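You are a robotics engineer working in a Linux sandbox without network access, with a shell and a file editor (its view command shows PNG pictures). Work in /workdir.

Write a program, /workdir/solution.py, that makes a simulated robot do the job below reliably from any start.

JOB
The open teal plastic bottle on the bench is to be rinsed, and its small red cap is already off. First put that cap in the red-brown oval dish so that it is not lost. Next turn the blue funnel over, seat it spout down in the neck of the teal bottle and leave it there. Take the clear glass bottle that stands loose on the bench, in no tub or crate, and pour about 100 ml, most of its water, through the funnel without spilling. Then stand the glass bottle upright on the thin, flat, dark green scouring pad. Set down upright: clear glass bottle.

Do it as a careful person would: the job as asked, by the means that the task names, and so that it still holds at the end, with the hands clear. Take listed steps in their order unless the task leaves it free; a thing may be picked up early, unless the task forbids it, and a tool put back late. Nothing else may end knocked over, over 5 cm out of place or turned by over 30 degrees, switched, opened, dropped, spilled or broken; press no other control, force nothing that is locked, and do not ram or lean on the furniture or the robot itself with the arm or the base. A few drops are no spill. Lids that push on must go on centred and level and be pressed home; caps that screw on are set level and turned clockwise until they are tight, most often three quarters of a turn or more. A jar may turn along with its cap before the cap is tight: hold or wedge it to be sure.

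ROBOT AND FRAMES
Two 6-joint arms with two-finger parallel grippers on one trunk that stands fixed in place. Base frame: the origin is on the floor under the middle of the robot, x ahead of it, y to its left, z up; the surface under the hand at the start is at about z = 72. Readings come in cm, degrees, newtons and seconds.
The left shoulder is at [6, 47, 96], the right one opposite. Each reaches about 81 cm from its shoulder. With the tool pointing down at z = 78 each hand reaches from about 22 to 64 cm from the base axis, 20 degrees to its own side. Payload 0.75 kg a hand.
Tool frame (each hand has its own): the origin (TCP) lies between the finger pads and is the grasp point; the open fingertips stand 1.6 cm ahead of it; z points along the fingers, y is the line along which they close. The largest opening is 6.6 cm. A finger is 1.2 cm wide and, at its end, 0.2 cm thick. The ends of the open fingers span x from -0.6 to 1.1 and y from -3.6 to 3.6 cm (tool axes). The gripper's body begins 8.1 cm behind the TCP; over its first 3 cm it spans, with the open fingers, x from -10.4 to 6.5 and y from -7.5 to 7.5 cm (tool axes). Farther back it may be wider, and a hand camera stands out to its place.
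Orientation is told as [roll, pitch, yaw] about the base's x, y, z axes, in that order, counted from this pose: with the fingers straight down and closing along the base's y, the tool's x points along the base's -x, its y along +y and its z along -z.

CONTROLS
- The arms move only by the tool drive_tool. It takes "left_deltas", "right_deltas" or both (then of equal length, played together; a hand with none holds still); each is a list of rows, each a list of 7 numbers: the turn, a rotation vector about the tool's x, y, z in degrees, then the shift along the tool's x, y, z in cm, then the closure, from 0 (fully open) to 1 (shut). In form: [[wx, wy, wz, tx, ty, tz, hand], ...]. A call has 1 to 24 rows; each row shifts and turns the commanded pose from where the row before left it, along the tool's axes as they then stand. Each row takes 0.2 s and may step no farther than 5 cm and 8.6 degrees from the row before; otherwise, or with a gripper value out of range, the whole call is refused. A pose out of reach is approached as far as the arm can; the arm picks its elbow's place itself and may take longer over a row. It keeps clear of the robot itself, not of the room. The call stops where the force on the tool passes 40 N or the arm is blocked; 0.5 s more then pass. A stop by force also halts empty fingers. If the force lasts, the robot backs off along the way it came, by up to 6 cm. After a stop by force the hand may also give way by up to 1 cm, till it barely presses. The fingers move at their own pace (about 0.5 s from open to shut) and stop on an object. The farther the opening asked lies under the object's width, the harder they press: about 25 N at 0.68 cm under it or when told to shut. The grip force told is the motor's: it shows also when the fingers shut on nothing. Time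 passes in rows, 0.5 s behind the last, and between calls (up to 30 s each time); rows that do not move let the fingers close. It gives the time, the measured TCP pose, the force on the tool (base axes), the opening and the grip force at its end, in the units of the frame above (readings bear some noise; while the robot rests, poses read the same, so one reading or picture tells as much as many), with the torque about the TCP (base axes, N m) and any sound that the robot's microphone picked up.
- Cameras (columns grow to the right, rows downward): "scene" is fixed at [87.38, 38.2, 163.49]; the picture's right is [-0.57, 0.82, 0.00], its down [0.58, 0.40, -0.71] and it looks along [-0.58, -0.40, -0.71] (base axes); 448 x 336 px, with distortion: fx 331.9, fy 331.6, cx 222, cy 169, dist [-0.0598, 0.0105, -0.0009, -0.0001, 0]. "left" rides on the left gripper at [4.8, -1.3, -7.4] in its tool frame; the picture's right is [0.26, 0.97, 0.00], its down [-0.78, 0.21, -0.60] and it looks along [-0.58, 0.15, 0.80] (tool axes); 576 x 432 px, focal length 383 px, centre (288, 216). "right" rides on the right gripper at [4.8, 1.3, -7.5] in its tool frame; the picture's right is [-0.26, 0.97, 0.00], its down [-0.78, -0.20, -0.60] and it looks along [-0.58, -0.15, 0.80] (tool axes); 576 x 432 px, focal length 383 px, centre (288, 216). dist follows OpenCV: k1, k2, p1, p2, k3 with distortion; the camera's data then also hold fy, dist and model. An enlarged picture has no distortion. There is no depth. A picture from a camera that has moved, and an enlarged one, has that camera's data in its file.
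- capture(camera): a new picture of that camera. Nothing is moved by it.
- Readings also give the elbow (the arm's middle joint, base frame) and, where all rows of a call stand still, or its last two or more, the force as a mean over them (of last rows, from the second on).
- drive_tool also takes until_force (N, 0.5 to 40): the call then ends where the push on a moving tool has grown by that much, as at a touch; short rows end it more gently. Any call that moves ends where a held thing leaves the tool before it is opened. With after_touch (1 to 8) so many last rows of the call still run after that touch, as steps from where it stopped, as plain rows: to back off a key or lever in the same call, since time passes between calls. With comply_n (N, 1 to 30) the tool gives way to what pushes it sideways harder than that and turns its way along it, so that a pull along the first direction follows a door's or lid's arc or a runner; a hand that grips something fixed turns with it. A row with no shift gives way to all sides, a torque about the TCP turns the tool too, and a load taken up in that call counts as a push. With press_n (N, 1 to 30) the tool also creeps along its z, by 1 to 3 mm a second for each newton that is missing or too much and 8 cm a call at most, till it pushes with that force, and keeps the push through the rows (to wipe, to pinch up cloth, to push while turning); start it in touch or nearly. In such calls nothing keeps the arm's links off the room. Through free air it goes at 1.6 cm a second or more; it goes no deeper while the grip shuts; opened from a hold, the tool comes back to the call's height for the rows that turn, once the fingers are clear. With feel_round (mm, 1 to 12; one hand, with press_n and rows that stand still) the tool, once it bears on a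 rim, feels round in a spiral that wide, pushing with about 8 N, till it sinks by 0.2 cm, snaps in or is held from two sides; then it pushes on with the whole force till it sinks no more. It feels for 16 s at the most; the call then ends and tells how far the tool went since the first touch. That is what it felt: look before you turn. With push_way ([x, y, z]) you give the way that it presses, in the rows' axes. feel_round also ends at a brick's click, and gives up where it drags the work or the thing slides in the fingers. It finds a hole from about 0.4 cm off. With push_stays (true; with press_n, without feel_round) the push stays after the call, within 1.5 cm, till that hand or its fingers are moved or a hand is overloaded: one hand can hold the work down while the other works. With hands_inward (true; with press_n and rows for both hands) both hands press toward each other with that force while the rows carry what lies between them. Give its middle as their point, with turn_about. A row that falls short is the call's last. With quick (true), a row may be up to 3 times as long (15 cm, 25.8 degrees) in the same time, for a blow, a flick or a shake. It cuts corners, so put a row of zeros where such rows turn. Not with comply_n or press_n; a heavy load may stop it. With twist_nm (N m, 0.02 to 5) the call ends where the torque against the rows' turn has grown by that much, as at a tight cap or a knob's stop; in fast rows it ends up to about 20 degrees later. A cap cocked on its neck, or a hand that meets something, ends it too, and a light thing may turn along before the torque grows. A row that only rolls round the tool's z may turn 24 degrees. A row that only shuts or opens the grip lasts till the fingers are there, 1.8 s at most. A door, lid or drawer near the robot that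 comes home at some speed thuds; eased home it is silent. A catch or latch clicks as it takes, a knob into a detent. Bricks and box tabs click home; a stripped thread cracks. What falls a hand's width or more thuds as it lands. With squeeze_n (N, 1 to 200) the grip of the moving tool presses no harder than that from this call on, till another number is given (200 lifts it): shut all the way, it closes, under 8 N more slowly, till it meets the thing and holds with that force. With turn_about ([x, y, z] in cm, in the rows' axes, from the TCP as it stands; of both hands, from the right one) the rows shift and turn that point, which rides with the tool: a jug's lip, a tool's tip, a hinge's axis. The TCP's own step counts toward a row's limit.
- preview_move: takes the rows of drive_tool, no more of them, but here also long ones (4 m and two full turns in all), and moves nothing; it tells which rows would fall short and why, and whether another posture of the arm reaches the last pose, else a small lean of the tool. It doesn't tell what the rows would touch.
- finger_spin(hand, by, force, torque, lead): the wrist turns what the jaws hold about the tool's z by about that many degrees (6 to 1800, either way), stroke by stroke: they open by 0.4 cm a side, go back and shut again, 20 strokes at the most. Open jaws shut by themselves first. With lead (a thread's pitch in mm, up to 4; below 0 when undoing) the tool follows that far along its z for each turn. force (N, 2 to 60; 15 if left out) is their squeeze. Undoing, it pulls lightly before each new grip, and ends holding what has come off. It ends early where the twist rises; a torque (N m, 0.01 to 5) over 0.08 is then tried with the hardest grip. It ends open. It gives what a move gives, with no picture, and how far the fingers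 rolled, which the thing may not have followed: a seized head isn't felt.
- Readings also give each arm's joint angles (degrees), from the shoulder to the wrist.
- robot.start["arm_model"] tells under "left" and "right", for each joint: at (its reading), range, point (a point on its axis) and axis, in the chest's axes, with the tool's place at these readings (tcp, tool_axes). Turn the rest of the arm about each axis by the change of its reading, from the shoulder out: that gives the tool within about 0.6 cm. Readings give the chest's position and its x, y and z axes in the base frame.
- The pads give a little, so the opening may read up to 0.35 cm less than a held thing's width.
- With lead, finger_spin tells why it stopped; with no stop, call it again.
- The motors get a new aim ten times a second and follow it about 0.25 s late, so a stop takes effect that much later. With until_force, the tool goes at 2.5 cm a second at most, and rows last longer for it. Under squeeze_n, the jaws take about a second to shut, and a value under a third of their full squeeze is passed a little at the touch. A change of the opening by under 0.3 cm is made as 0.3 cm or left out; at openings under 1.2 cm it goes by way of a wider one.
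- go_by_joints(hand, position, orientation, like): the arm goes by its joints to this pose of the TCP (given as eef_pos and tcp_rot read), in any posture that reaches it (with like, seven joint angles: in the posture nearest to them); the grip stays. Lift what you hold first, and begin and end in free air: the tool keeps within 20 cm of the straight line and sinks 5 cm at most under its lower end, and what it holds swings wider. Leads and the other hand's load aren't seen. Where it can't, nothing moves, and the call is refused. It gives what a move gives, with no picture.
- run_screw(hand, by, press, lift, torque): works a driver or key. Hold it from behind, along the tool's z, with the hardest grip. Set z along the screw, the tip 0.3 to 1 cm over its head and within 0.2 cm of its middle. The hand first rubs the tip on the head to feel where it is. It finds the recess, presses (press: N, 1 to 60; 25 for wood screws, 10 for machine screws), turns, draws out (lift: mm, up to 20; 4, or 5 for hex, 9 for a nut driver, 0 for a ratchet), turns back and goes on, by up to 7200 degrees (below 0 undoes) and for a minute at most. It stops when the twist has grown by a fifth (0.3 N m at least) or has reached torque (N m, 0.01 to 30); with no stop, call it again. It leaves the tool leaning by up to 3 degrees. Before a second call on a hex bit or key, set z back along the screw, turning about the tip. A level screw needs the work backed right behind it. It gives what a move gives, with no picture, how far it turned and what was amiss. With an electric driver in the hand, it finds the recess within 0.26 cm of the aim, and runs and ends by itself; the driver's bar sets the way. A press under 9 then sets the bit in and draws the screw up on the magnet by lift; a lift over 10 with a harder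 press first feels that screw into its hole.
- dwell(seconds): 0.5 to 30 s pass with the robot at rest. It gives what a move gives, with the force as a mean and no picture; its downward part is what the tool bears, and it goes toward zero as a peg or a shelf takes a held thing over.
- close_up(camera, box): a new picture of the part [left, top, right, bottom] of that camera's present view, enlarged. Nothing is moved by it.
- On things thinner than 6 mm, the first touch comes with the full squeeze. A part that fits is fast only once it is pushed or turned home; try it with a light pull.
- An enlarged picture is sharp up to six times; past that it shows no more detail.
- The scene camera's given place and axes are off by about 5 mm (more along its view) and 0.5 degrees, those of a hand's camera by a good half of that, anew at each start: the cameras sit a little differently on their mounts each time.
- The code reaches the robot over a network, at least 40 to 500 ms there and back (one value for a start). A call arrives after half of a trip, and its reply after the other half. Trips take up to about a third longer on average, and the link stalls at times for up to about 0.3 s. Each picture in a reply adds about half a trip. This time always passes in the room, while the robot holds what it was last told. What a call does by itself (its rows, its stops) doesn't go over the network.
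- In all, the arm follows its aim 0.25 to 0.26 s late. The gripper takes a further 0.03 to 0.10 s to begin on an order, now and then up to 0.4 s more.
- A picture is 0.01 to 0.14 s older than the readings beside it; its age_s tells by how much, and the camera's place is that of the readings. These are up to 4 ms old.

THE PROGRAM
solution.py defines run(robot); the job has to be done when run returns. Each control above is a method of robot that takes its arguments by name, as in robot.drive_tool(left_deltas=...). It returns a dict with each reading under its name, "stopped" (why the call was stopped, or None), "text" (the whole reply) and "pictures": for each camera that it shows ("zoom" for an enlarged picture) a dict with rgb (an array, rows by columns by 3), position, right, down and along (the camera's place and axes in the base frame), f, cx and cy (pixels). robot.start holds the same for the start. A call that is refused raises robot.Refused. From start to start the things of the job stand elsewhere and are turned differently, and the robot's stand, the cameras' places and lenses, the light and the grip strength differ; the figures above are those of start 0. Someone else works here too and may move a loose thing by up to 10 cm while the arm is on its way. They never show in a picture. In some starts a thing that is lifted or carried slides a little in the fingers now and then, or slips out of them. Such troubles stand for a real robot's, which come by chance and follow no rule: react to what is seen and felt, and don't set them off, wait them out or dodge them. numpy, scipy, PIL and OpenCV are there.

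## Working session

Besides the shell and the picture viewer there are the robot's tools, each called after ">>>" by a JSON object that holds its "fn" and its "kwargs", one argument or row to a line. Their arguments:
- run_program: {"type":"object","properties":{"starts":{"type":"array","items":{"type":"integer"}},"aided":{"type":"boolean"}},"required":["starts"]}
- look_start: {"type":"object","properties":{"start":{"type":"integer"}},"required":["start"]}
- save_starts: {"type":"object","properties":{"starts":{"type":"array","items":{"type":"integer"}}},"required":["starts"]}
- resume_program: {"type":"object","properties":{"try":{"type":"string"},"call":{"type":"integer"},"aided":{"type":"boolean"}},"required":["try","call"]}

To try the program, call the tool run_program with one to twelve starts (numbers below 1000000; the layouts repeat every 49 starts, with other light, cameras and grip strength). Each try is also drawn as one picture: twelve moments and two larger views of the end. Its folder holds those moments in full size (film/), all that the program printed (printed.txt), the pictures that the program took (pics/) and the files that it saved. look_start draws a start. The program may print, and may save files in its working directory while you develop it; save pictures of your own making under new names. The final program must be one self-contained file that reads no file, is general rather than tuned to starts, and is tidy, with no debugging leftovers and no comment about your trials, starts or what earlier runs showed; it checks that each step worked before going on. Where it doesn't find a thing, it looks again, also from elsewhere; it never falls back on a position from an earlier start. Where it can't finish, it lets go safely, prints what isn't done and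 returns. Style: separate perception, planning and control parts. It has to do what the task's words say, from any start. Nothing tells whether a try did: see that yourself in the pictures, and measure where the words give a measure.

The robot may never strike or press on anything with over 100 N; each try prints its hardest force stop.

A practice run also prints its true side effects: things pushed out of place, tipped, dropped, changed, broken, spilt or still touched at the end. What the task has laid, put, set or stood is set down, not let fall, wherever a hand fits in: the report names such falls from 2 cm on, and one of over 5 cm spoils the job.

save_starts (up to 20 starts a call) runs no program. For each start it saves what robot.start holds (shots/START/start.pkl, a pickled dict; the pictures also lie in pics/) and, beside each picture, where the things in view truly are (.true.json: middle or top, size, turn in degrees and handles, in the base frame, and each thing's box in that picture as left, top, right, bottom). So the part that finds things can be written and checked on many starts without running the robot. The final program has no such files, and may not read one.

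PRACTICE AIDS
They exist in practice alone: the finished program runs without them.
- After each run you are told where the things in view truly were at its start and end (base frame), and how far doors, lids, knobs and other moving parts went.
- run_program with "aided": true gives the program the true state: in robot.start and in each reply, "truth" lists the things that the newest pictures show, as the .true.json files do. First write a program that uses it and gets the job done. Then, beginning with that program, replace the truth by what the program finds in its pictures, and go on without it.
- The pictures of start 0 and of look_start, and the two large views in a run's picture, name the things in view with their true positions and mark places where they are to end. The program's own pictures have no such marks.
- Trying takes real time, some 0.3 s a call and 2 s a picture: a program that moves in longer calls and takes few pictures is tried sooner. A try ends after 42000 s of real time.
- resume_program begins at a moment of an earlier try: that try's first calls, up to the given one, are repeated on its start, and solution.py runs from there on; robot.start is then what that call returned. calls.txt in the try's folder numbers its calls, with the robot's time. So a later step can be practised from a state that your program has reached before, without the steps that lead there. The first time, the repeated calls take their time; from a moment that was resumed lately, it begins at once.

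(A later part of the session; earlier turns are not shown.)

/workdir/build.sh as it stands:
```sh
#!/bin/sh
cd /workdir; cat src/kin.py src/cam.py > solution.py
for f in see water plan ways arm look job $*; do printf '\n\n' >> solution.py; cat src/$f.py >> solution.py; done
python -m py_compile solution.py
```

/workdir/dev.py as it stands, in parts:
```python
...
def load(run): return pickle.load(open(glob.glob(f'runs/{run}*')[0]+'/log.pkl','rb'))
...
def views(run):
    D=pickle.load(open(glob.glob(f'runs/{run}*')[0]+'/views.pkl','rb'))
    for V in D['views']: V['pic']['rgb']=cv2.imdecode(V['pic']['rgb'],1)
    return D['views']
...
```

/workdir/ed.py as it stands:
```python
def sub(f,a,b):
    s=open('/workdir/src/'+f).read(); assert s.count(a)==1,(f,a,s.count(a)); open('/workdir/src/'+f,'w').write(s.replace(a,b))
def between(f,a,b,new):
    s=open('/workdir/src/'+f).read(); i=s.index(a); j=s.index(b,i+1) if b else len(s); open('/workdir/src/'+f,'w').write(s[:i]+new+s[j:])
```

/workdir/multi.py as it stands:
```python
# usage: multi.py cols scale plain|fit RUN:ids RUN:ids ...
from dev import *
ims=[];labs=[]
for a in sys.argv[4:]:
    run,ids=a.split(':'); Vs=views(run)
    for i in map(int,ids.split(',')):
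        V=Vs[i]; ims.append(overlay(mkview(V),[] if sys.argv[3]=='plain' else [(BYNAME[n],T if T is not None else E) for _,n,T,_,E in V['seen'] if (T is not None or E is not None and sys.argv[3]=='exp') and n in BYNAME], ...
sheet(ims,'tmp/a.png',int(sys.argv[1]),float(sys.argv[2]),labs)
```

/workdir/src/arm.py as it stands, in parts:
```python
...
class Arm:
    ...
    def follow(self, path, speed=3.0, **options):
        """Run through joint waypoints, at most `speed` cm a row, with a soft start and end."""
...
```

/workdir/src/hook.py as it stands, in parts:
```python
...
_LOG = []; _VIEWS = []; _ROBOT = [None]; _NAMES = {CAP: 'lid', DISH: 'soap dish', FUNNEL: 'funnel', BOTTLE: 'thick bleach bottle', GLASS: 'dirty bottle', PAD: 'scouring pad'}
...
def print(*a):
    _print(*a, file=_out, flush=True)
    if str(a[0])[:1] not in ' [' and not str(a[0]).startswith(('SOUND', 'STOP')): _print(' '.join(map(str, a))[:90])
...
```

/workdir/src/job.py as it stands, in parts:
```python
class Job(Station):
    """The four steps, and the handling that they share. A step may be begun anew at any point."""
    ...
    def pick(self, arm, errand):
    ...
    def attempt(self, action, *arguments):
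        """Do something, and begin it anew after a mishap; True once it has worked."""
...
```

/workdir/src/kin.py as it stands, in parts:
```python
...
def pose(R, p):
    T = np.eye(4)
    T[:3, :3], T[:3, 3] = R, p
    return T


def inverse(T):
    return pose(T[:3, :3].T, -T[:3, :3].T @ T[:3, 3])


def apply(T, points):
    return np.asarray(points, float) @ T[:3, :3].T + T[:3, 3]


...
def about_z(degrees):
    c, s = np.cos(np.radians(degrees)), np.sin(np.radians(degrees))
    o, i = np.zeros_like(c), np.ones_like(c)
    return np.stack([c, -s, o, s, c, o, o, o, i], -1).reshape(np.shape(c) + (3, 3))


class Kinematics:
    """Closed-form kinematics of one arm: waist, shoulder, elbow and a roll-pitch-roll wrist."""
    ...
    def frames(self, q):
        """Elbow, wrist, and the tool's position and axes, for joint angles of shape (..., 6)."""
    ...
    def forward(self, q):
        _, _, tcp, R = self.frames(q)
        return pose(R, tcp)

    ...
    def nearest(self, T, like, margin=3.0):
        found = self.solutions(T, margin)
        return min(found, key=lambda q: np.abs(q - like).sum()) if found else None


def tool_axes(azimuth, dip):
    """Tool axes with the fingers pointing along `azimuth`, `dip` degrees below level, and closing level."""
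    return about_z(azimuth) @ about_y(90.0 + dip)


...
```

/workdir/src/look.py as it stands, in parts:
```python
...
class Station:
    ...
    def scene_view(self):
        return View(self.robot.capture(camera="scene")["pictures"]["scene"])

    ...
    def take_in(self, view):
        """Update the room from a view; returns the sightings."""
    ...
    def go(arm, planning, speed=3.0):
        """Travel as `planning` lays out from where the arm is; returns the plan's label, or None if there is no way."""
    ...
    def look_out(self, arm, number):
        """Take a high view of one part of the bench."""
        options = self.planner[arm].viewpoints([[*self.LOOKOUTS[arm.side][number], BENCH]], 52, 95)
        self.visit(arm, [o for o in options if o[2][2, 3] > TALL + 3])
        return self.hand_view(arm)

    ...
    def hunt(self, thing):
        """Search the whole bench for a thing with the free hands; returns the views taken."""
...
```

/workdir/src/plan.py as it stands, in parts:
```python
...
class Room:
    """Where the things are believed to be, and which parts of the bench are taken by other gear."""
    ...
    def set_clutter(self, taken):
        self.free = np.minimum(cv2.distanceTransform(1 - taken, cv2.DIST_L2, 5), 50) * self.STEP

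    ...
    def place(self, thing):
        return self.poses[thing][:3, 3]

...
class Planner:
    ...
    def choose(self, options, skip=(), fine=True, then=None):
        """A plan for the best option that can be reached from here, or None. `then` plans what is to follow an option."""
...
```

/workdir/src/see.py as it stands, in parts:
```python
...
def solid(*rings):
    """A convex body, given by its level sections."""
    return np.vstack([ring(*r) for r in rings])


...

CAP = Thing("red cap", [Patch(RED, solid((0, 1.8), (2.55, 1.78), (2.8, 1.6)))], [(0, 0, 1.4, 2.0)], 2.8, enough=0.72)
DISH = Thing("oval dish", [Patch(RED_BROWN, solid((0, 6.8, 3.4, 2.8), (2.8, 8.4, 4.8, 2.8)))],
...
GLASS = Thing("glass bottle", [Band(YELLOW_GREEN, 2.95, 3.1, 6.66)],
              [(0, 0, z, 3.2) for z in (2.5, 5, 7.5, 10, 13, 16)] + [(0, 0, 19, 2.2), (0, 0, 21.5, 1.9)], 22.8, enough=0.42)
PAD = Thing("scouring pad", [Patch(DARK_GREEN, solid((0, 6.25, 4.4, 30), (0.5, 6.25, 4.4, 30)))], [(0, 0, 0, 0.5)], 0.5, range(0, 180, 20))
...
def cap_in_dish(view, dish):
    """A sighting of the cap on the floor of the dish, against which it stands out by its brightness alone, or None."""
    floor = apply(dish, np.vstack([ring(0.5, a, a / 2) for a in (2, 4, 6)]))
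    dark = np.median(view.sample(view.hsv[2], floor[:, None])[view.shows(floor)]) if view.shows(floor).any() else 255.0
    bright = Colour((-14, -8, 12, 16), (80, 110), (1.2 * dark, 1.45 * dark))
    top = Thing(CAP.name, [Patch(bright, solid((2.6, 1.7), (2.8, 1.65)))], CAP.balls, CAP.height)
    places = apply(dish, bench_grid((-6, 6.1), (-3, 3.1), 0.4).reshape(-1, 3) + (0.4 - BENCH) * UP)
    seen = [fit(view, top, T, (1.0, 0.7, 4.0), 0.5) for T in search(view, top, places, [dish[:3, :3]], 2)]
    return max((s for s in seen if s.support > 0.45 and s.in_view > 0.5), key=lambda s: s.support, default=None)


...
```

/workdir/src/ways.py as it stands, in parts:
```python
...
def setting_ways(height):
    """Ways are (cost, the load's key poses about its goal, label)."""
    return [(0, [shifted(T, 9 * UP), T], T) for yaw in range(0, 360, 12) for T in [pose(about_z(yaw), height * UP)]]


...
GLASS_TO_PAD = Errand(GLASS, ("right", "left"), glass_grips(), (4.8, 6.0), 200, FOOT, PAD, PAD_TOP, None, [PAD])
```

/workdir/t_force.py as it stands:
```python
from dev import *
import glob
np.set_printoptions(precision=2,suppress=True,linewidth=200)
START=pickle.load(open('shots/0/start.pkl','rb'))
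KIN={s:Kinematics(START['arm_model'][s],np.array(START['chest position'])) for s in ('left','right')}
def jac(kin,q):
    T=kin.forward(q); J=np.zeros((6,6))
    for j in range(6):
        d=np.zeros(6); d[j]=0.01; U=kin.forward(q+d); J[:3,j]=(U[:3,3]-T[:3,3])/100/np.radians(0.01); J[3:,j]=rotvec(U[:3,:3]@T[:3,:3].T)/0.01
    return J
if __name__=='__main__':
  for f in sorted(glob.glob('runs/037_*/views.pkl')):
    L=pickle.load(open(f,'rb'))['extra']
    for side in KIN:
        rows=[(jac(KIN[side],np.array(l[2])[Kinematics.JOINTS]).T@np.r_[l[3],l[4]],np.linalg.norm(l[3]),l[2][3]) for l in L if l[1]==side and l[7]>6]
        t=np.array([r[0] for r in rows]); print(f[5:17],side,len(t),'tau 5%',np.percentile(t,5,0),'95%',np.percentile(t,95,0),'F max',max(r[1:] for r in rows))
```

```bash
cd /workdir && cat > t_force2.py <<'EOF'
from t_force import *
L=pickle.load(open('runs/037_start101/views.pkl','rb'))['extra']
for l in L:
    if l[1]=='right' and 98<l[0]<162:
        q=np.array(l[2])[Kinematics.JOINTS]; J=jac(KIN['right'],q); print(l[0],np.round(q),np.round(KIN['right'].forward(q)[:3,3]),np.array(l[3]),np.array(l[4]),J[:3,:3].T@l[3],'sv',np.linalg.svd(J[:3,:3])[1][-1].round(3),np.linalg.svd(J[:3])[1][-1].round(3),bool(l[5]),l[6])
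EOF
python t_force2.py
```

```text
99 [ -0. -11.  79.   1. 112.  -1.] [ 34. -47. 118.] [-13.    0.4 -15. ] [ 0.11 -0.45  0.09] [0.12 1.28 5.27] sv 0.208 0.278 False 12
100 [ 36. -16. 129.  -2.  53.   7.] [ 31. -30.  96.] [13.1  8.   2.2] [-0.19  0.4  -0.04] [-0.26 -0.73 -5.45] sv 0.178 0.222 False 12
102 [ 16.   7. 124. -32.   2.   4.] [ 51. -34.  91.] [-12.8  -4.3   4.1] [-0.31  0.33 -0.14] [-0.31 -1.3   3.01] sv 0.215 0.22 False 21
103 [-12.  42. 116. -99. -72.  23.] [ 44. -36.  80.] [-11.6   4.    8.2] [-0.39 -0.05 -0.25] [ 2.84 -0.94  3.31] sv 0.196 0.241 False 13
104 [-12.  42. 116. -99. -72.  23.] [ 44. -36.  80.] [ 9.7 -0.4 -5.1] [-0.45 -0.03 -0.27] [-1.23  0.24 -2.77] sv 0.196 0.241 False 1
106 [-12.  42. 116. -99. -72.  23.] [ 44. -36.  80.] [ 5.4 -1.9 -5.7] [ 0.4  -0.04  0.23] [-1.33  1.08 -1.36] sv 0.196 0.241 False 1
107 [   6.    9.  104. -163.  -69.   90.] [ 43. -38.  94.] [ 2.1 -1.2 -7.1] [0.07 0.47 0.11] [-0.64  2.66  1.36] sv 0.212 0.272 False 13
109 [ -12.   46.  103. -119.  -83.   28.] [ 43. -37.  80.] [-11.3   3.3   7.4] [-0.51 -0.1  -0.09] [ 2.35 -0.61  3.22] sv 0.195 0.264 False 12
110 [ -12.   46.  104. -119.  -83.   28.] [ 43. -37.  80.] [ 15.   -2.7 -12.1] [0.34 0.14 0.1 ] [-2.47  1.56 -4.05] sv 0.196 0.263 False 1
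112 [  -9.   46.  104. -116.  -83.   28.] [ 43. -35.  80.] [ 15.1  -3.6 -12.2] [0.29 0.14 0.36] [-3.16  1.78 -3.93] sv 0.194 0.261 False 2
113 [  -6.   44.  106. -113.  -82.   30.] [ 43. -32.  81.] [ 15.   -3.1 -12.6] [0.3  0.06 0.35] [-3.36  2.16 -3.66] sv 0.193 0.258 False 2
115 [  -2.   44.  107. -110.  -80.   30.] [ 42. -30.  81.] [ 15.1  -2.  -11.7] [0.27 0.11 0.27] [-3.35  1.93 -3.65] sv 0.193 0.255 False 2
116 [   0.   44.  107. -108.  -78.   30.] [ 42. -28.  81.] [ 14.9  -1.3 -12.9] [0.29 0.19 0.26] [-3.25  2.46 -3.39] sv 0.193 0.252 False 1
118 [   1.   44.  107. -107.  -79.   30.] [ 42. -28.  81.] [-13.9  -0.1   7.7] [-0.47 -0.2  -0.1 ] [ 2.62 -0.77  3.61] sv 0.193 0.252 False 1
119 [   0.   44.  106. -108.  -79.   31.] [ 43. -28.  81.] [-13.9   1.8   7.4] [-0.38 -0.14 -0.32] [ 3.3  -0.64  3.63] sv 0.192 0.253 False 1
120 [   2.   44.  107. -106.  -78.   31.] [ 42. -27.  81.] [13.5 -0.5 -9.9] [0.29 0.17 0.31] [-2.92  1.64 -3.19] sv 0.192 0.251 False 5
121 [   5.   44.  108. -104.  -77.   30.] [ 42. -25.  81.] [ 11.5  -0.6 -10.8] [0.2  0.12 0.23] [-2.72  2.33 -2.37] sv 0.193 0.249 False 5
122 [   6.   44.  108. -102.  -76.   30.] [ 42. -24.  81.] [ 12.4  -0.1 -10.7] [0.29 0.17 0.32] [-2.91  2.25 -2.59] sv 0.192 0.248 False 2
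123 [   7.   44.  108. -102.  -76.   31.] [ 42. -24.  81.] [10.7  0.6 -4.7] [0.46 0.25 0.21] [-2.27  0.2  -2.86] sv 0.192 0.247 False 1
124 [   7.   44.  108. -102.  -76.   31.] [ 42. -24.  81.] [ 9.4  0.2 -5.3] [0.44 0.3  0.21] [-2.12  0.63 -2.34] sv 0.192 0.247 False 2
125 [   7.   40.  109. -103.  -76.   33.] [ 42. -24.  83.] [ 14.8   2.9 -19.3] [-0.29 -0.16 -0.35] [-2.4   5.38 -2.1 ] sv 0.193 0.247 False 7
126 [   7.   34.  110. -104.  -77.   38.] [ 41. -24.  87.] [ 16.5   2.7 -17.4] [-0.32 -0.18 -0.27] [-2.88  5.05 -2.33] sv 0.192 0.247 False 9
127 [   7.   32.  110. -104.  -78.   39.] [ 42. -24.  88.] [ 11.7   3.2 -17.4] [-0.28 -0.23 -0.34] [-1.59  5.68 -0.64] sv 0.191 0.247 False 5
128 [  19.   32.   49. -118.  -67.  111.] [ 57. -12. 116.] [-29.7 -11.  -16.6] [0.12 0.02 0.07] [4.82 3.6  7.2 ] sv 0.121 0.201 False 22
134 [  20.   32.   55. -118.  -63.  104.] [ 57. -11. 112.] [-27.1  -8.6 -13.8] [ 0.29 -0.12 -0.32] [5.33 3.81 7.2 ] sv 0.133 0.205 True 11
135 [  20.   32.   50. -118.  -65.  110.] [ 57. -11. 115.] [-20.7  -5.8 -15.6] [ 0.04 -0.24 -0.37] [4.48 5.23 6.72] sv 0.123 0.2 False 6
136 [  20.   34.   41. -118.  -69.  115.] [ 57. -11. 119.] [-0.6  0.8 -1. ] [ 0.33 -0.11 -0.3 ] [0.62 0.53 0.38] sv 0.105 0.193 True 5
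138 [  21.   34.   49. -118.  -66.  112.] [ 57. -11. 114.] [-27.5  -9.7 -15.5] [ 0.29 -0.15 -0.28] [5.09 4.27 7.16] sv 0.122 0.201 True 6
139 [  21.   34.   44. -119.  -68.  115.] [ 57. -11. 117.] [-27.6  -8.6 -18.2] [ 0.31 -0.19 -0.29] [5.71 4.79 7.11] sv 0.11 0.196 False 5
140 [  20.   38.   32. -121.  -72.  121.] [ 57. -11. 120.] [-1.9 -0.7 -2. ] [ 0.39 -0.15 -0.25] [0.33 0.72 0.67] sv 0.087 0.187 True 5
141 [  21.   38.   38. -121.  -70.  118.] [ 58. -10. 115.] [-33.9 -12.2 -17.9] [ 0.31 -0.17 -0.25] [6.18 3.95 6.96] sv 0.1 0.193 True 8
142 [  21.   39.   43. -121.  -68.  116.] [ 58. -10. 111.] [-30.1  -9.9 -14. ] [ 0.28 -0.1  -0.3 ] [6.03 3.8  6.74] sv 0.113 0.198 True 7
143 [  21.   38.   39. -121.  -69.  117.] [ 58. -10. 115.] [-31.  -10.8 -17.2] [ 0.11 -0.21 -0.32] [5.86 4.43 6.92] sv 0.102 0.193 False 5
144 [  21.   40.   38. -121.  -69.  117.] [ 58. -10. 114.] [21.1  8.2  2.7] [ 0.33 -0.09 -0.23] [-3.55  2.35 -1.36] sv 0.1 0.192 True 2
145 [  21.   40.   40. -122.  -69.  116.] [ 58. -10. 112.] [-33.3 -11.9 -15.8] [ 0.29 -0.16 -0.29] [6.13 4.28 7.26] sv 0.107 0.196 True 7
146 [  21.   42.   36. -122.  -70.  118.] [ 59. -10. 112.] [-2.1 -0.3 -2.7] [ 0.33 -0.15 -0.27] [0.62 1.35 1.07] sv 0.098 0.192 True 2
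147 [  21.   42.   41. -122.  -69.  116.] [ 59. -10. 109.] [-30.7 -12.  -14.2] [ 0.25 -0.13 -0.31] [5.12 4.72 7.24] sv 0.109 0.197 True 7
148 [  21.   42.   39. -120.  -68.  115.] [ 59.  -9. 111.] [-8.1 -3.8 -9.4] [-0.3   0.22  0.45] [1.03 4.6  3.91] sv 0.102 0.191 False 5
149 [  21.   42.   39. -119.  -67.  113.] [ 59.  -9. 111.] [8.2 3.1 2. ] [ 0.22  0.03 -0.07] [-1.43  0.06 -1.04] sv 0.1 0.189 True 5
150 [  21.   43.   43. -119.  -66.  112.] [ 59.  -9. 108.] [-33.8 -11.7 -12.9] [ 0.22 -0.14 -0.31] [6.5  3.82 7.09] sv 0.11 0.194 True 7
151 [  21.   42.   41. -118.  -66.  112.] [ 59.  -9. 110.] [ -3.6  -0.5 -11.6] [ 0.05 -0.16 -0.23] [1.09 6.87 4.65] sv 0.105 0.191 False 5
152 [  21.   42.   35. -118.  -68.  114.] [ 59. -10. 114.] [-29.4 -10.2 -16.1] [-0.1  -0.03 -0.02] [5.56 4.44 6.25] sv 0.092 0.184 False 5
153 [  18.   43.   49. -119.  -72.   99.] [ 58. -12. 103.] [-11.   -5.5  -5.7] [0.16 0.27 0.45] [0.95 2.56 3.31] sv 0.122 0.209 True 20
154 [  18.   43.   46. -116.  -73.  100.] [ 58. -12. 106.] [ -7.7  -0.7 -14.3] [-0.04 -0.26 -0.33] [2.35 7.94 5.75] sv 0.114 0.204 False 6
155 [  18.   43.   47. -115.  -73.   99.] [ 59. -12. 106.] [-6.  -2.  -2.8] [ 0.22 -0.03 -0.1 ] [1.03 1.07 1.51] sv 0.114 0.205 True 5
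156 [  15.   44.   63. -114.  -75.   84.] [ 56. -15.  96.] [-24.2  -9.2  -5.2] [0.23 0.26 0.39] [3.11 2.92 6.14] sv 0.144 0.227 True 16
157 [  15.   44.   63. -113.  -75.   83.] [ 56. -15.  96.] [-10.7  -3.2  -2.9] [ 0.13 -0.14 -0.32] [1.79 1.6  2.83] sv 0.143 0.226 True 6
158 [   8.   33.  104. -111.  -82.   44.] [ 41. -23.  89.] [ 17.7   3.9 -16.1] [-0.42 -0.18 -0.23] [-2.85  4.93 -2.47] sv 0.19 0.256 False 11
160 [   8.   35.  104. -110.  -82.   41.] [ 41. -23.  88.] [ 5.1 -0.3 -5.5] [0.28 0.2  0.28] [-1.32  1.7  -0.57] sv 0.19 0.255 True 24
161 [   8.   35.  104. -110.  -82.   41.] [ 42. -23.  88.] [-5.6  0.  -1.9] [-0.35 -0.16 -0.27] [1.34 1.18 1.93] sv 0.189 0.255 False 4
```

```bash
cd /workdir && cat > t_force2.py <<'EOF'
from t_force import *
def jw(kin,q):
    w=kin.frames(q)[1]; return np.array([(kin.frames(q+0.01*np.eye(6)[j])[1]-w)/100/np.radians(0.01) for j in range(3)]).T
for f in sorted(glob.glob('runs/037_*/views.pkl')):
  L=pickle.load(open(f,'rb'))['extra']
  for side in KIN:
   for loaded in (0,1):
    R=[]
    for l in L:
      if l[1]==side and (l[7]<6)==loaded:
        q=np.array(l[2])[Kinematics.JOINTS]; R.append(np.r_[jw(KIN[side],q).T@l[3],q[2],np.linalg.norm(l[3])])
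    R=np.array(R)
    if len(R)>5: print(f[5:17],side,loaded,len(R),'min',R.min(0),'max',R.max(0))
L=pickle.load(open('runs/037_start101/views.pkl','rb'))['extra']
for l in L:
    if l[1]=='right' and 122<l[0]<162:
        q=np.array(l[2])[Kinematics.JOINTS]; print(l[0],np.round(q),np.array(l[3]),jw(KIN['right'],q).T@l[3],bool(l[5]),l[6])
EOF
python t_force2.py
```

```text
037_start101 left 0 40 min [-0.8  -4.36 -3.26 70.1   1.24] max [  0.76   4.54   2.65 136.3   21.6 ]
037_start101 left 1 32 min [-0.59 -2.85 -2.2  74.7   3.55] max [  0.9    5.23   2.75 117.2   22.87]
037_start101 right 0 26 min [-0.66 -2.54 -2.38 58.6   5.91] max [  0.85   3.83   2.79 129.    23.84]
037_start101 right 1 31 min [-1.36 -0.43 -2.14 31.6   1.41] max [  0.95   6.7    4.25 110.2   40.23]
037_start102 left 0 78 min [ -1.37 -17.2  -11.25  53.     1.43] max [  4.28   5.59   2.7  136.3   40.3 ]
037_start102 left 1 42 min [-0.83 -3.48 -3.21 55.7   3.64] max [  1.1    5.01   2.61 121.7   25.24]
037_start102 right 0 26 min [-1.18 -2.3  -2.39 58.    5.41] max [  0.71   3.67   3.08 149.    22.54]
037_start102 right 1 52 min [-0.87 -1.14 -1.58 86.9   1.6 ] max [  0.7    6.27   3.83 128.9   25.34]
037_start105 left 0 49 min [-0.88 -2.79 -2.21 57.1   3.55] max [  0.86   4.1    2.43 154.3   20.53]
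037_start105 left 1 35 min [-0.94 -3.11 -1.97 80.3   3.2 ] max [  1.14   4.66   2.51 141.8   18.43]
037_start105 right 0 29 min [-0.54 -2.04 -2.04 57.5   1.11] max [  0.71   3.91   2.44 150.8   20.56]
037_start105 right 1 48 min [-1.02 -1.23 -2.41 68.    0.46] max [  0.99   5.98   3.66 143.4   23.85]
037_start127 left 0 44 min [-0.7  -2.95 -2.49 50.2   4.76] max [  1.     4.5    2.89 141.3   29.64]
037_start127 left 1 37 min [-0.78 -2.79 -2.26 71.3   3.95] max [  0.93   5.11   2.83 144.5   25.89]
037_start127 right 0 26 min [-0.43 -2.41 -2.47 64.9   1.58] max [  0.82   4.83   2.9  130.5   25.2 ]
037_start127 right 1 67 min [-0.93 -2.19 -1.7  53.5   0.75] max [ 0.91 12.32  4.33 97.7  38.99]
123 [   7.   44.  108. -102.  -76.   31.] [10.7  0.6 -4.7] [-0.25  0.92 -2.14] False 1
124 [   7.   44.  108. -102.  -76.   31.] [ 9.4  0.2 -5.3] [-0.35  1.27 -1.7 ] False 2
125 [   7.   40.  109. -103.  -76.   33.] [ 14.8   2.9 -19.3] [ 0.45  6.58 -0.9 ] False 7
126 [   7.   34.  110. -104.  -77.   38.] [ 16.5   2.7 -17.4] [ 0.29  6.31 -1.06] False 9
127 [   7.   32.  110. -104.  -78.   39.] [ 11.7   3.2 -17.4] [0.7  6.64 0.31] False 5
128 [  19.   32.   49. -118.  -67.  111.] [-29.7 -11.  -16.6] [-0.29 -0.18  3.42] False 22
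134 [  20.   32.   55. -118.  -63.  104.] [-27.1  -8.6 -13.8] [0.71 0.3  3.69] True 11
135 [  20.   32.   50. -118.  -65.  110.] [-20.7  -5.8 -15.6] [0.88 2.21 3.7 ] False 6
136 [  20.   34.   41. -118.  -69.  115.] [-0.6  0.8 -1. ] [0.48 0.42 0.27] True 5
138 [  21.   34.   49. -118.  -66.  112.] [-27.5  -9.7 -15.5] [0.33 0.65 3.55] True 6
139 [  21.   34.   44. -119.  -68.  115.] [-27.6  -8.6 -18.2] [0.87 1.09 3.41] False 5
140 [  20.   38.   32. -121.  -72.  121.] [-1.9 -0.7 -2. ] [0.   0.4  0.34] True 5
141 [  21.   38.   38. -121.  -70.  118.] [-33.9 -12.2 -17.9] [ 0.33 -0.43  2.58] True 8
142 [  21.   39.   43. -121.  -68.  116.] [-30.1  -9.9 -14. ] [ 0.85 -0.08  2.86] True 7
143 [  21.   38.   39. -121.  -69.  117.] [-31.  -10.8 -17.2] [0.51 0.34 2.83] False 5
144 [  21.   40.   38. -121.  -69.  117.] [21.1  8.2  2.7] [0.07 4.38 0.67] True 2
145 [  21.   40.   40. -122.  -69.  116.] [-33.3 -11.9 -15.8] [ 0.44 -0.08  2.91] True 7
146 [  21.   42.   36. -122.  -70.  118.] [-2.1 -0.3 -2.7] [0.25 0.94 0.66] True 2
147 [  21.   42.   41. -122.  -69.  116.] [-30.7 -12.  -14.2] [-0.08  0.6   3.11] True 7
148 [  21.   42.   39. -120.  -68.  115.] [-8.1 -3.8 -9.4] [-0.35  3.06  2.38] False 5
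149 [  21.   42.   39. -119.  -67.  113.] [8.2 3.1 2. ] [-0.02  0.91 -0.2 ] True 5
150 [  21.   43.   43. -119.  -66.  112.] [-33.8 -11.7 -12.9] [ 0.68 -0.27  3.  ] True 7
151 [  21.   42.   41. -118.  -66.  112.] [ -3.6  -0.5 -11.6] [0.45 5.56 3.34] False 5
152 [  21.   42.   35. -118.  -68.  114.] [-29.4 -10.2 -16.1] [0.43 0.82 2.62] False 5
153 [  18.   43.   49. -119.  -72.   99.] [-11.   -5.5  -5.7] [-0.97  1.09  1.84] True 20
154 [  18.   43.   46. -116.  -73.  100.] [ -7.7  -0.7 -14.3] [0.95 6.45 4.25] False 6
155 [  18.   43.   47. -115.  -73.   99.] [-6.  -2.  -2.8] [-0.06  0.4   0.84] True 5
156 [  15.   44.   63. -114.  -75.   84.] [-24.2  -9.2  -5.2] [-1.36  0.47  3.68] True 16
157 [  15.   44.   63. -113.  -75.   83.] [-10.7  -3.2  -2.9] [-0.19  0.57  1.8 ] True 6
158 [   8.   33.  104. -111.  -82.   44.] [ 17.7   3.9 -16.1] [ 0.53  6.7  -0.7 ] False 11
160 [   8.   35.  104. -110.  -82.   41.] [ 5.1 -0.3 -5.5] [-0.42  2.22 -0.06] True 24
161 [   8.   35.  104. -110.  -82.   41.] [-5.6  0.  -1.9] [0.33 0.88 1.63] False 4
```

```bash
cd /workdir && cat > t_force3.py <<'EOF'
from t_force import *
import sys
def jw(kin,q):
    w=kin.frames(q)[1]; return np.array([(kin.frames(q+0.01*np.eye(6)[j])[1]-w)/100/np.radians(0.01) for j in range(3)]).T
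L=pickle.load(open(f'runs/{sys.argv[1]}/views.pkl','rb'))['extra']
for l in L:
    if int(sys.argv[2])<=l[0]<=int(sys.argv[3]):
        q=np.array(l[2])[Kinematics.JOINTS]; print(l[0],l[1][0],np.round(q),np.round(KIN[l[1]].forward(q)[:3,3],1),np.array(l[3]),jw(KIN[l[1]],q).T@l[3],np.array(l[4]),bool(l[5]),l[6],l[7])
EOF
python t_force3.py 037_start127 205 230; sed -n '/stand_glass/,$p' runs/037_start127/trace.txt | cut -c1-220 | head -70; ls runs/037_start127 runs/037_start127/film
```

```text
205 r [ 60.  24.  81. -80.  95.  41.] [ 45.  -18.9 109.8] [ -0.6  -0.3 -12.4] [0.17 5.69 3.62] [-0.23 -0.12 -0.1 ] False 7 5.51
206 r [ 60.  20.  80. -76.  91.  54.] [ 45.  -18.9 112.3] [ -0.2   1.7 -13.8] [0.47 6.53 4.01] [-0.26 -0.15 -0.3 ] False 9 5.51
207 r [ 59.  17.  79. -74.  89.  61.] [ 45.  -18.8 113.9] [  0.7   4.7 -11. ] [0.8  5.92 3.13] [-0.3  -0.09 -0.29] False 6 5.51
208 r [ 58.  12.  79. -71.  83.  75.] [ 45.1 -18.9 116.4] [11.1 20.9  0.9] [ 0.62  6.01 -0.49] [-0.22 -0.01 -0.35] False 8 5.51
209 r [ 58.  10.  81. -70.  80.  83.] [ 45.  -19.  117.6] [11.4 20.3  2.8] [ 0.38  5.43 -0.9 ] [-0.12  0.12 -0.37] False 5 5.51
210 l [ -1. -10.  79.   1. 112.  -2.] [ 34.4  47.2 117.2] [10.6 -0.3  5.6] [ 0.16  2.75 -0.45] [-0.07 -0.36 -0.05] False 16 6.59
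211 r [  30.   27.   54. -112.  -26.  112.] [ 59.9  -6.6 124.6] [-24.4 -12.9 -11.9] [ 0.5  -2.19  2.17] [ 0.28 -0.08 -0.25] False 24 5.51
212 r [ 26.  56.  59. -92. -40.  74.] [61.9 -4.9 87.6] [6.  1.1 0.6] [-0.93 -0.41 -0.92] [0.09 0.05 0.39] False 24 5.51
214 l [ 31.  45.  50.  19.  68. -49.] [55.7 10.6 92.1] [-25.2  15.1  -3.9] [-0.06 -2.01  1.98] [ 0.06 -0.14  0.08] False 20 6.59
217 r [ 27.  57.  66. -84. -40.  64.] [59.9 -5.  84. ] [ 23.4  10.4 -15.3] [-0.77  6.95 -0.33] [0.13 0.03 0.41] False 5 5.51
218 r [ 28.  57.  69. -80. -40.  59.] [59.  -5.1 82.7] [ 29.3  13.5 -21.9] [-0.85  9.53 -0.37] [-0.1  -0.06  0.08] False 2 5.51
219 r [ 28.  57.  69. -80. -40.  59.] [58.8 -5.  82.8] [  7.8   4.9 -24.5] [ 0.38 12.32  4.33] [-0.1   0.   -0.33] False 2 5.51
220 r [ 28.  57.  69. -80. -40.  59.] [59.  -5.  82.8] [ 2.8  0.5 -3.7] [-0.45  1.78  0.42] [0.36 0.1  0.29] True 1 5.51
221 r [ 28.  57.  70. -80. -40.  59.] [58.7 -5.2 82.3] [-3.3 -1.9 -2.1] [-0.08  1.34  1.19] [0.38 0.1  0.29] True 8 5.51
222 l [ -2. -11.  79.   1. 112.  -2.] [ 34.2  47.6 117.7] [13.1 -0.3 10.5] [ 0.22  2.49 -1.48] [-0.07 -0.42 -0.07] False 20 6.59
224 r [ 28.  57.  70. -81. -40.  60.] [58.7 -5.4 81.7] [-1.6 -2.3 -0.9] [-0.68  0.64  0.66] [0.35 0.08 0.3 ] True 24 5.51
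225 r [ 28.  57.  70. -80. -40.  60.] [58.7 -5.3 81.8] [-5.2 -2.5  1.8] [ 0.1  -0.56  0.61] [-0.36 -0.03 -0.23] False 4 6.59
226 r [ 26.  53.  76. -78. -42.  56.] [57.9 -7.4 82.9] [ 19.4  10.7 -12. ] [ 0.6   4.83 -1.42] [-0.36 -0.03 -0.28] False 6 6.59
227 r [ 24.  49.  82. -78. -44.  54.] [57.  -9.7 83.9] [ 18.5   9.9 -11.5] [ 0.8   4.65 -1.57] [-0.39 -0.04 -0.25] False 5 6.59
228 r [ 21.  46.  88. -78. -46.  51.] [ 56.2 -12.2  84.7] [ 19.    8.4 -10.6] [ 0.42  4.19 -1.99] [-0.37 -0.02 -0.2 ] False 5 6.59
229 r [ 20.  44.  90. -78. -47.  51.] [ 56.  -13.2  85.3] [ 18.1   8.4 -10.1] [ 0.73  4.06 -1.94] [-0.17  0.04 -0.38] False 2 6.59
230 r [ 13.  13. 130. -92. -32.  57.] [ 42.5 -27.4  85.7] [13.6  3.1 -8.7] [-0.04  3.16 -1.83] [0.31 0.05 0.14] False 10 6.59
[372s c209] stand_glass
  plan left 0.7 [  0. -11.  78.   0. 112.   0.] [41.3 46.  44.5 37.3 14.4] 0.0s
  plan right 19.6 [ 27.  56.  60. -91. -40.  73.] [ 1.4 46.   7.8 24.8 10.1] 0.1s
[376s c210] line_up right glass bottle
  plan right 19.6 [ 27.  56.  60. -91. -40.  73.] [ 1.4 46.   7.8 24.8 10.1] 0.1s
  v57 c213 in hand: [ 0.28  0.   -0.83]
  plan left 1.3 [ 31.  46.  49.  18.  68. -48.] [ 4.4  9.7 18.5 27.6 21.7] 0.1s
  v58 c215 left track glass bottle: [62.21 -5.18 77.69] ax [ 0.02 -0.07  1.  ] sup 0.69 vis 1.00 
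  v58 c215 left track scouring pad: [60.02 -2.73 69.81] ax [-0.1  -0.02  0.99] sup 0.83 vis 0.82 
  v59 c216 scene track glass bottle: [63.39 -6.6  77.03] ax [0.04 0.01 1.  ] sup 0.68 vis 1.00 
  v59 c216 scene track scouring pad: [63.   -0.54 76.56] ax [-0.1  -0.05  0.99] sup 0.71 vis 1.00 
  OFFSET glass bottle -> scouring pad [-2.39  2.44 -6.95] expected [ 0.11  2.76 -7.31]
STOP 220 stopped in row 1 (right hand): the force on the tool passed its limit at 40 ('right', [59.02, -5.05, 82.82], [2.8, 0.5, -3.7], [27.6, 56.7, 0.0, 69.1, -79.8, -39.9, 58.8])
The right arm stopped: stopped in row 1 (right hand): the force on the tool passed its limit at 40 N (the readings are from after the stop); the commanded pose is now the measured one.
[399s c220] recover 
STOP 221 stopped in row 6 (right hand): the force on the tool passed its limit at 40 ('right', [58.81, -5.25, 82.31], [-3.3, -1.9, -2.1], [27.6, 56.7, 0.0, 69.8, -80.0, -39.8, 59.4])
[401s c221] stand_glass
  plan left 1.2 [  0. -11.  78.   0. 112.   0.] [41.3 46.  44.5 37.3 14.4] 0.0s
  plan right None 0.1s
[406s c222] hand_over glass bottle right 
  plan right 8.5 [ 50.  44.  82. -88. -53.  59.] [ 5.2 36.3  8.3 11.8 31.4] 0.1s
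  plan right None 0.6s
  plan left None 0.4s
  plan right 8.6 [ 56.  45.  80. -66. -29.  52.] [ 5.3 32.6  8.3 13.5 34.9] 0.1s
  plan right None 0.7s
  plan left None 0.5s
  plan right 8.6 [ 50.  36. 100. -71. -46.  45.] [ 5.5 40.   8.3 11.4 31.2] 0.1s
  plan right None 0.6s
  plan left None 0.4s
  plan right 8.7 [ 47.  32. 107. -81. -56.  44.] [ 8.2 44.   8.3  7.8 29.6] 0.1s
  plan right None 0.4s
  plan left None 0.3s
  plan right None 0.0s
  plan right 11.6 [ 55.  56.  59. -86. -28.  75.] [ 5.4 29.6  8.3 16.9 34.2] 0.1s
  plan right None 0.4s
  plan left None 0.5s
  plan right 8.6 [ 51.  36.  99. -81. -53.  48.] [ 7.9 40.3  8.3  7.8 31.9] 0.1s
  plan right None 0.6s
  plan left None 0.4s
  plan right 8.7 [ 43.  29. 114. -82. -59.  40.] [ 9.4 46.   8.3  7.8 27.4] 0.1s
  plan right None 0.6s
  plan left None 0.4s
  plan right 8.4 [ 56.  45.  81. -77. -38.  57.] [ 7.7 32.6  8.3 11.4 35. ] 0.1s
  plan right None 0.5s
  plan left None 0.3s
  plan right 8.8 [ 30.  27. 118. -93. -67.  38.] [10.5 46.   8.3 11.8 19.9] 0.1s
  plan right None 0.7s
  plan left None 0.3s
  plan right 8.5 [ 54.  40.  90. -83. -50.  54.] [ 8.7 36.7  8.3  7.8 33.9] 0.1s
  plan right None 0.6s
  plan left None 0.3s
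  plan right 8.8 [ 39.  26. 120. -85. -62.  36.] [11.4 46.   8.3  7.8 25.4] 0.1s
  plan right None 0.6s
  plan left None 0.3s
  plan right 9.6 [ 58.  51.  68. -74. -25.  63.] [ 7.8 29.   8.3 13.5 36.1] 0.1s
  plan right None 0.6s
  plan left None 0.5s
  plan right None 0.0s
  plan right None 0.0s
  plan right 8.7 [ 44.  36.  99. -87. -58.  48.] [ 4.5 43.6  8.3 11.8 26.7] 0.1s
  plan right None 0.6s
  plan left None 0.4s
  plan right 8.5 [ 57.  46.  79. -85. -47.  60.] [ 9.7 33.   8.3  7.8 35.3] 0.1s
  plan right None 0.6s
  plan left None 0.3s
  plan right 8.9 [ 25.  21. 130. -83. -63.  31.] [13.1 46.   8.3 11.4 20.8] 0.1s
  plan right None 0.7s
  plan left None 0.3s
  plan right None 0.0s
  plan right 8.9 [ 33.  23. 125. -88. -65.  33.] [13.7 46.   8.3  7.8 23.3] 0.1s
runs/037_start127:
calls.txt
film
film.png
pics
printed.txt
solution.py
trace.txt
views.pkl

runs/037_start127/film:
00_0s.png
01_24s.png
02_50s.png
03_67s.png
04_91s.png
05_124s.png
06_156s.png
07_199s.png
08_253s.png
09_300s.png
10_372s.png
11_459s.png
```

```bash
cd /workdir && python multi.py 2 1.0 plain 037_start127:57,58,59,60 && sed -n 215,226p runs/037_start127/calls.txt | cut -c1-250
```

```text
215 392.8 s capture
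216 393.1 s close_up
217 395.2 s drive_tool
218 396.4 s drive_tool
219 397.5 s drive_tool
220 399.0 s drive_tool
221 400.9 s drive_tool
222 405.6 s drive_tool
223 435.8 s capture
224 437.5 s drive_tool
225 439.2 s drive_tool
226 441.1 s drive_tool
```

View /workdir/tmp/a.png

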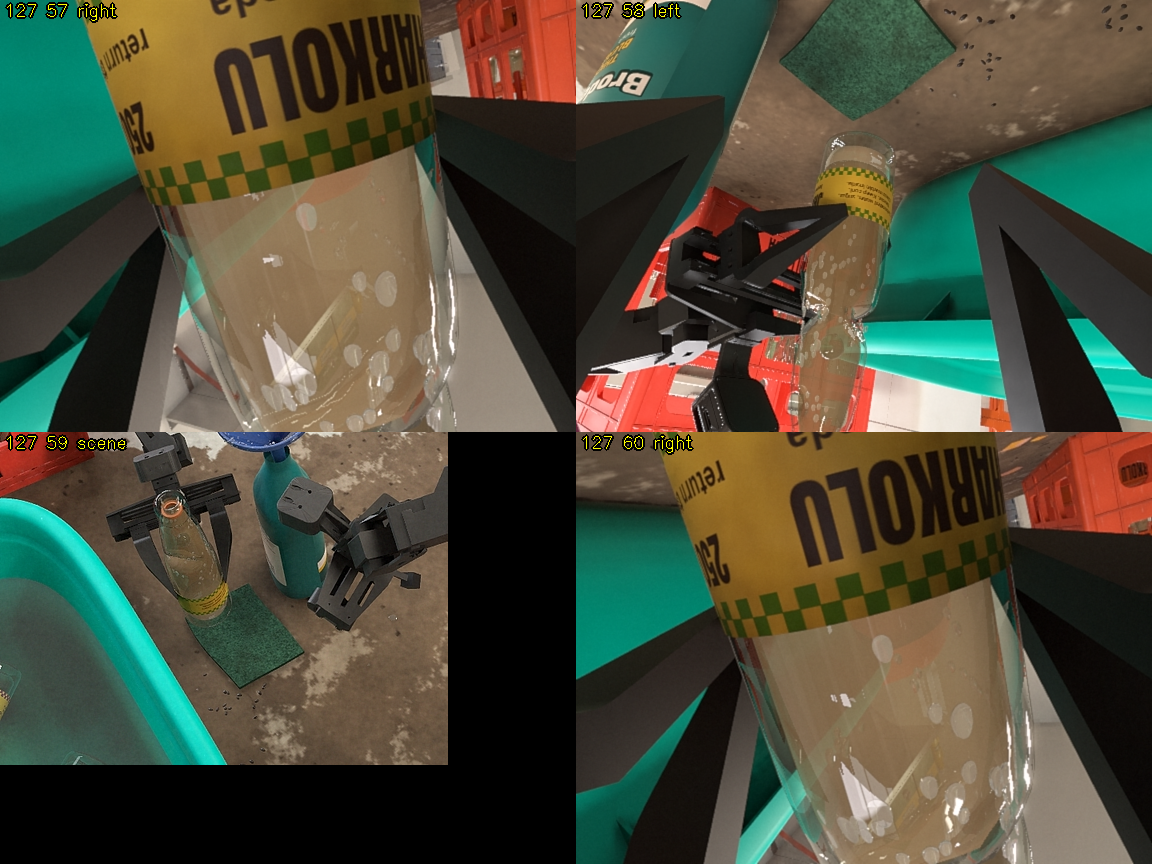

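```bash
cd /workdir
cat > src/x1.py <<'EOF'
def moment(kin, q, load):
    e, w, t, R = kin.frames(q); d = about_z(q[0] * kin.sign[0])[:, 0]; x = lambda p: (p - kin.shoulder) @ d / 100
    return 9.81 * (0.79 * 0.87 * x(e) + 0.74 * x(e + 0.63 * (w - e)) + 0.96 * x(w + 0.43 * (t - w)) + load * x(t)), x(t)
def _run(robot):
    job = Job(robot); arm = job.right
    for n in (0, 1): job.take_in(job.look_out(arm, n))
    job.take_in(job.scene_view())
    job.room.set_clutter(np.uint8(Room.CELLS[..., 0] > 70))
    if PAD not in job.room.poses: job.hunt(PAD)
    e = GLASS_TO_PAD._replace(goal=apply(inverse(job.room.poses[PAD]), job.room.place(GLASS)), ways=setting_ways(0), skip=[])
    job.pick(arm, e)
    def at(r, z):
        w = arm.kin.shoulder + r * about_z(30.)[:, 0]; w[2] = z; R = tool_axes(75, 20)
        return pose(R, w + arm.kin.hand * R[:, 2])
    job.go(arm, lambda: job.planner[arm].choose([(0, [at(34, 122)], 0)]), 2.0)
    for r in (34, 38, 41, 43, 45, 47, 49, 51):
        q = arm.kin.nearest(at(r, 119), arm.q)
        try:
            arm.follow([q], 1.5); q0 = arm.q.copy()
            arm.follow([q - [0, 6, 0, 0, 0, 0]], 0.7); why = ''
        except Stopped as s: why = 'STOPPED'
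        F = np.array(_LOG[-1][3]); d = about_z(30.)[:, 0]; w = arm.kin.frames(arm.q)[1] - arm.kin.shoulder
        print(f'r{r} q {q0[1]:.0f} {q0[2]:.0f} rose {q0[1] - arm.q[1]:.1f} M {moment(arm.kin, q0, 0.5)[0]:.1f} tau {(F @ d * w[2] - F[2] * (w @ d)) / 100:.1f} {why}')
        if why: break
    q = arm.q + [0, 0, 25, 0, 0, 0]
    with suppress(Stopped): arm.follow([q - [0, 2, 10, 0, 0, 0], q - [0, 20, 0, 0, 0, 0]], 1.0)
    job.attempt(job.set_down, arm, job.sources[GLASS])
EOF
python - <<'EOF'
from ed import *
sub('see.py','solid((0, 1.8), (2.55, 1.78), (2.8, 1.6))','solid((0, 1.77), (2.6, 1.64), (2.8, 1.54))')
sub('see.py','solid((2.6, 1.7), (2.8, 1.65))','solid((2.6, 1.64), (2.8, 1.56))')
EOF
./build.sh hook x1
```

```text
(no output)
```

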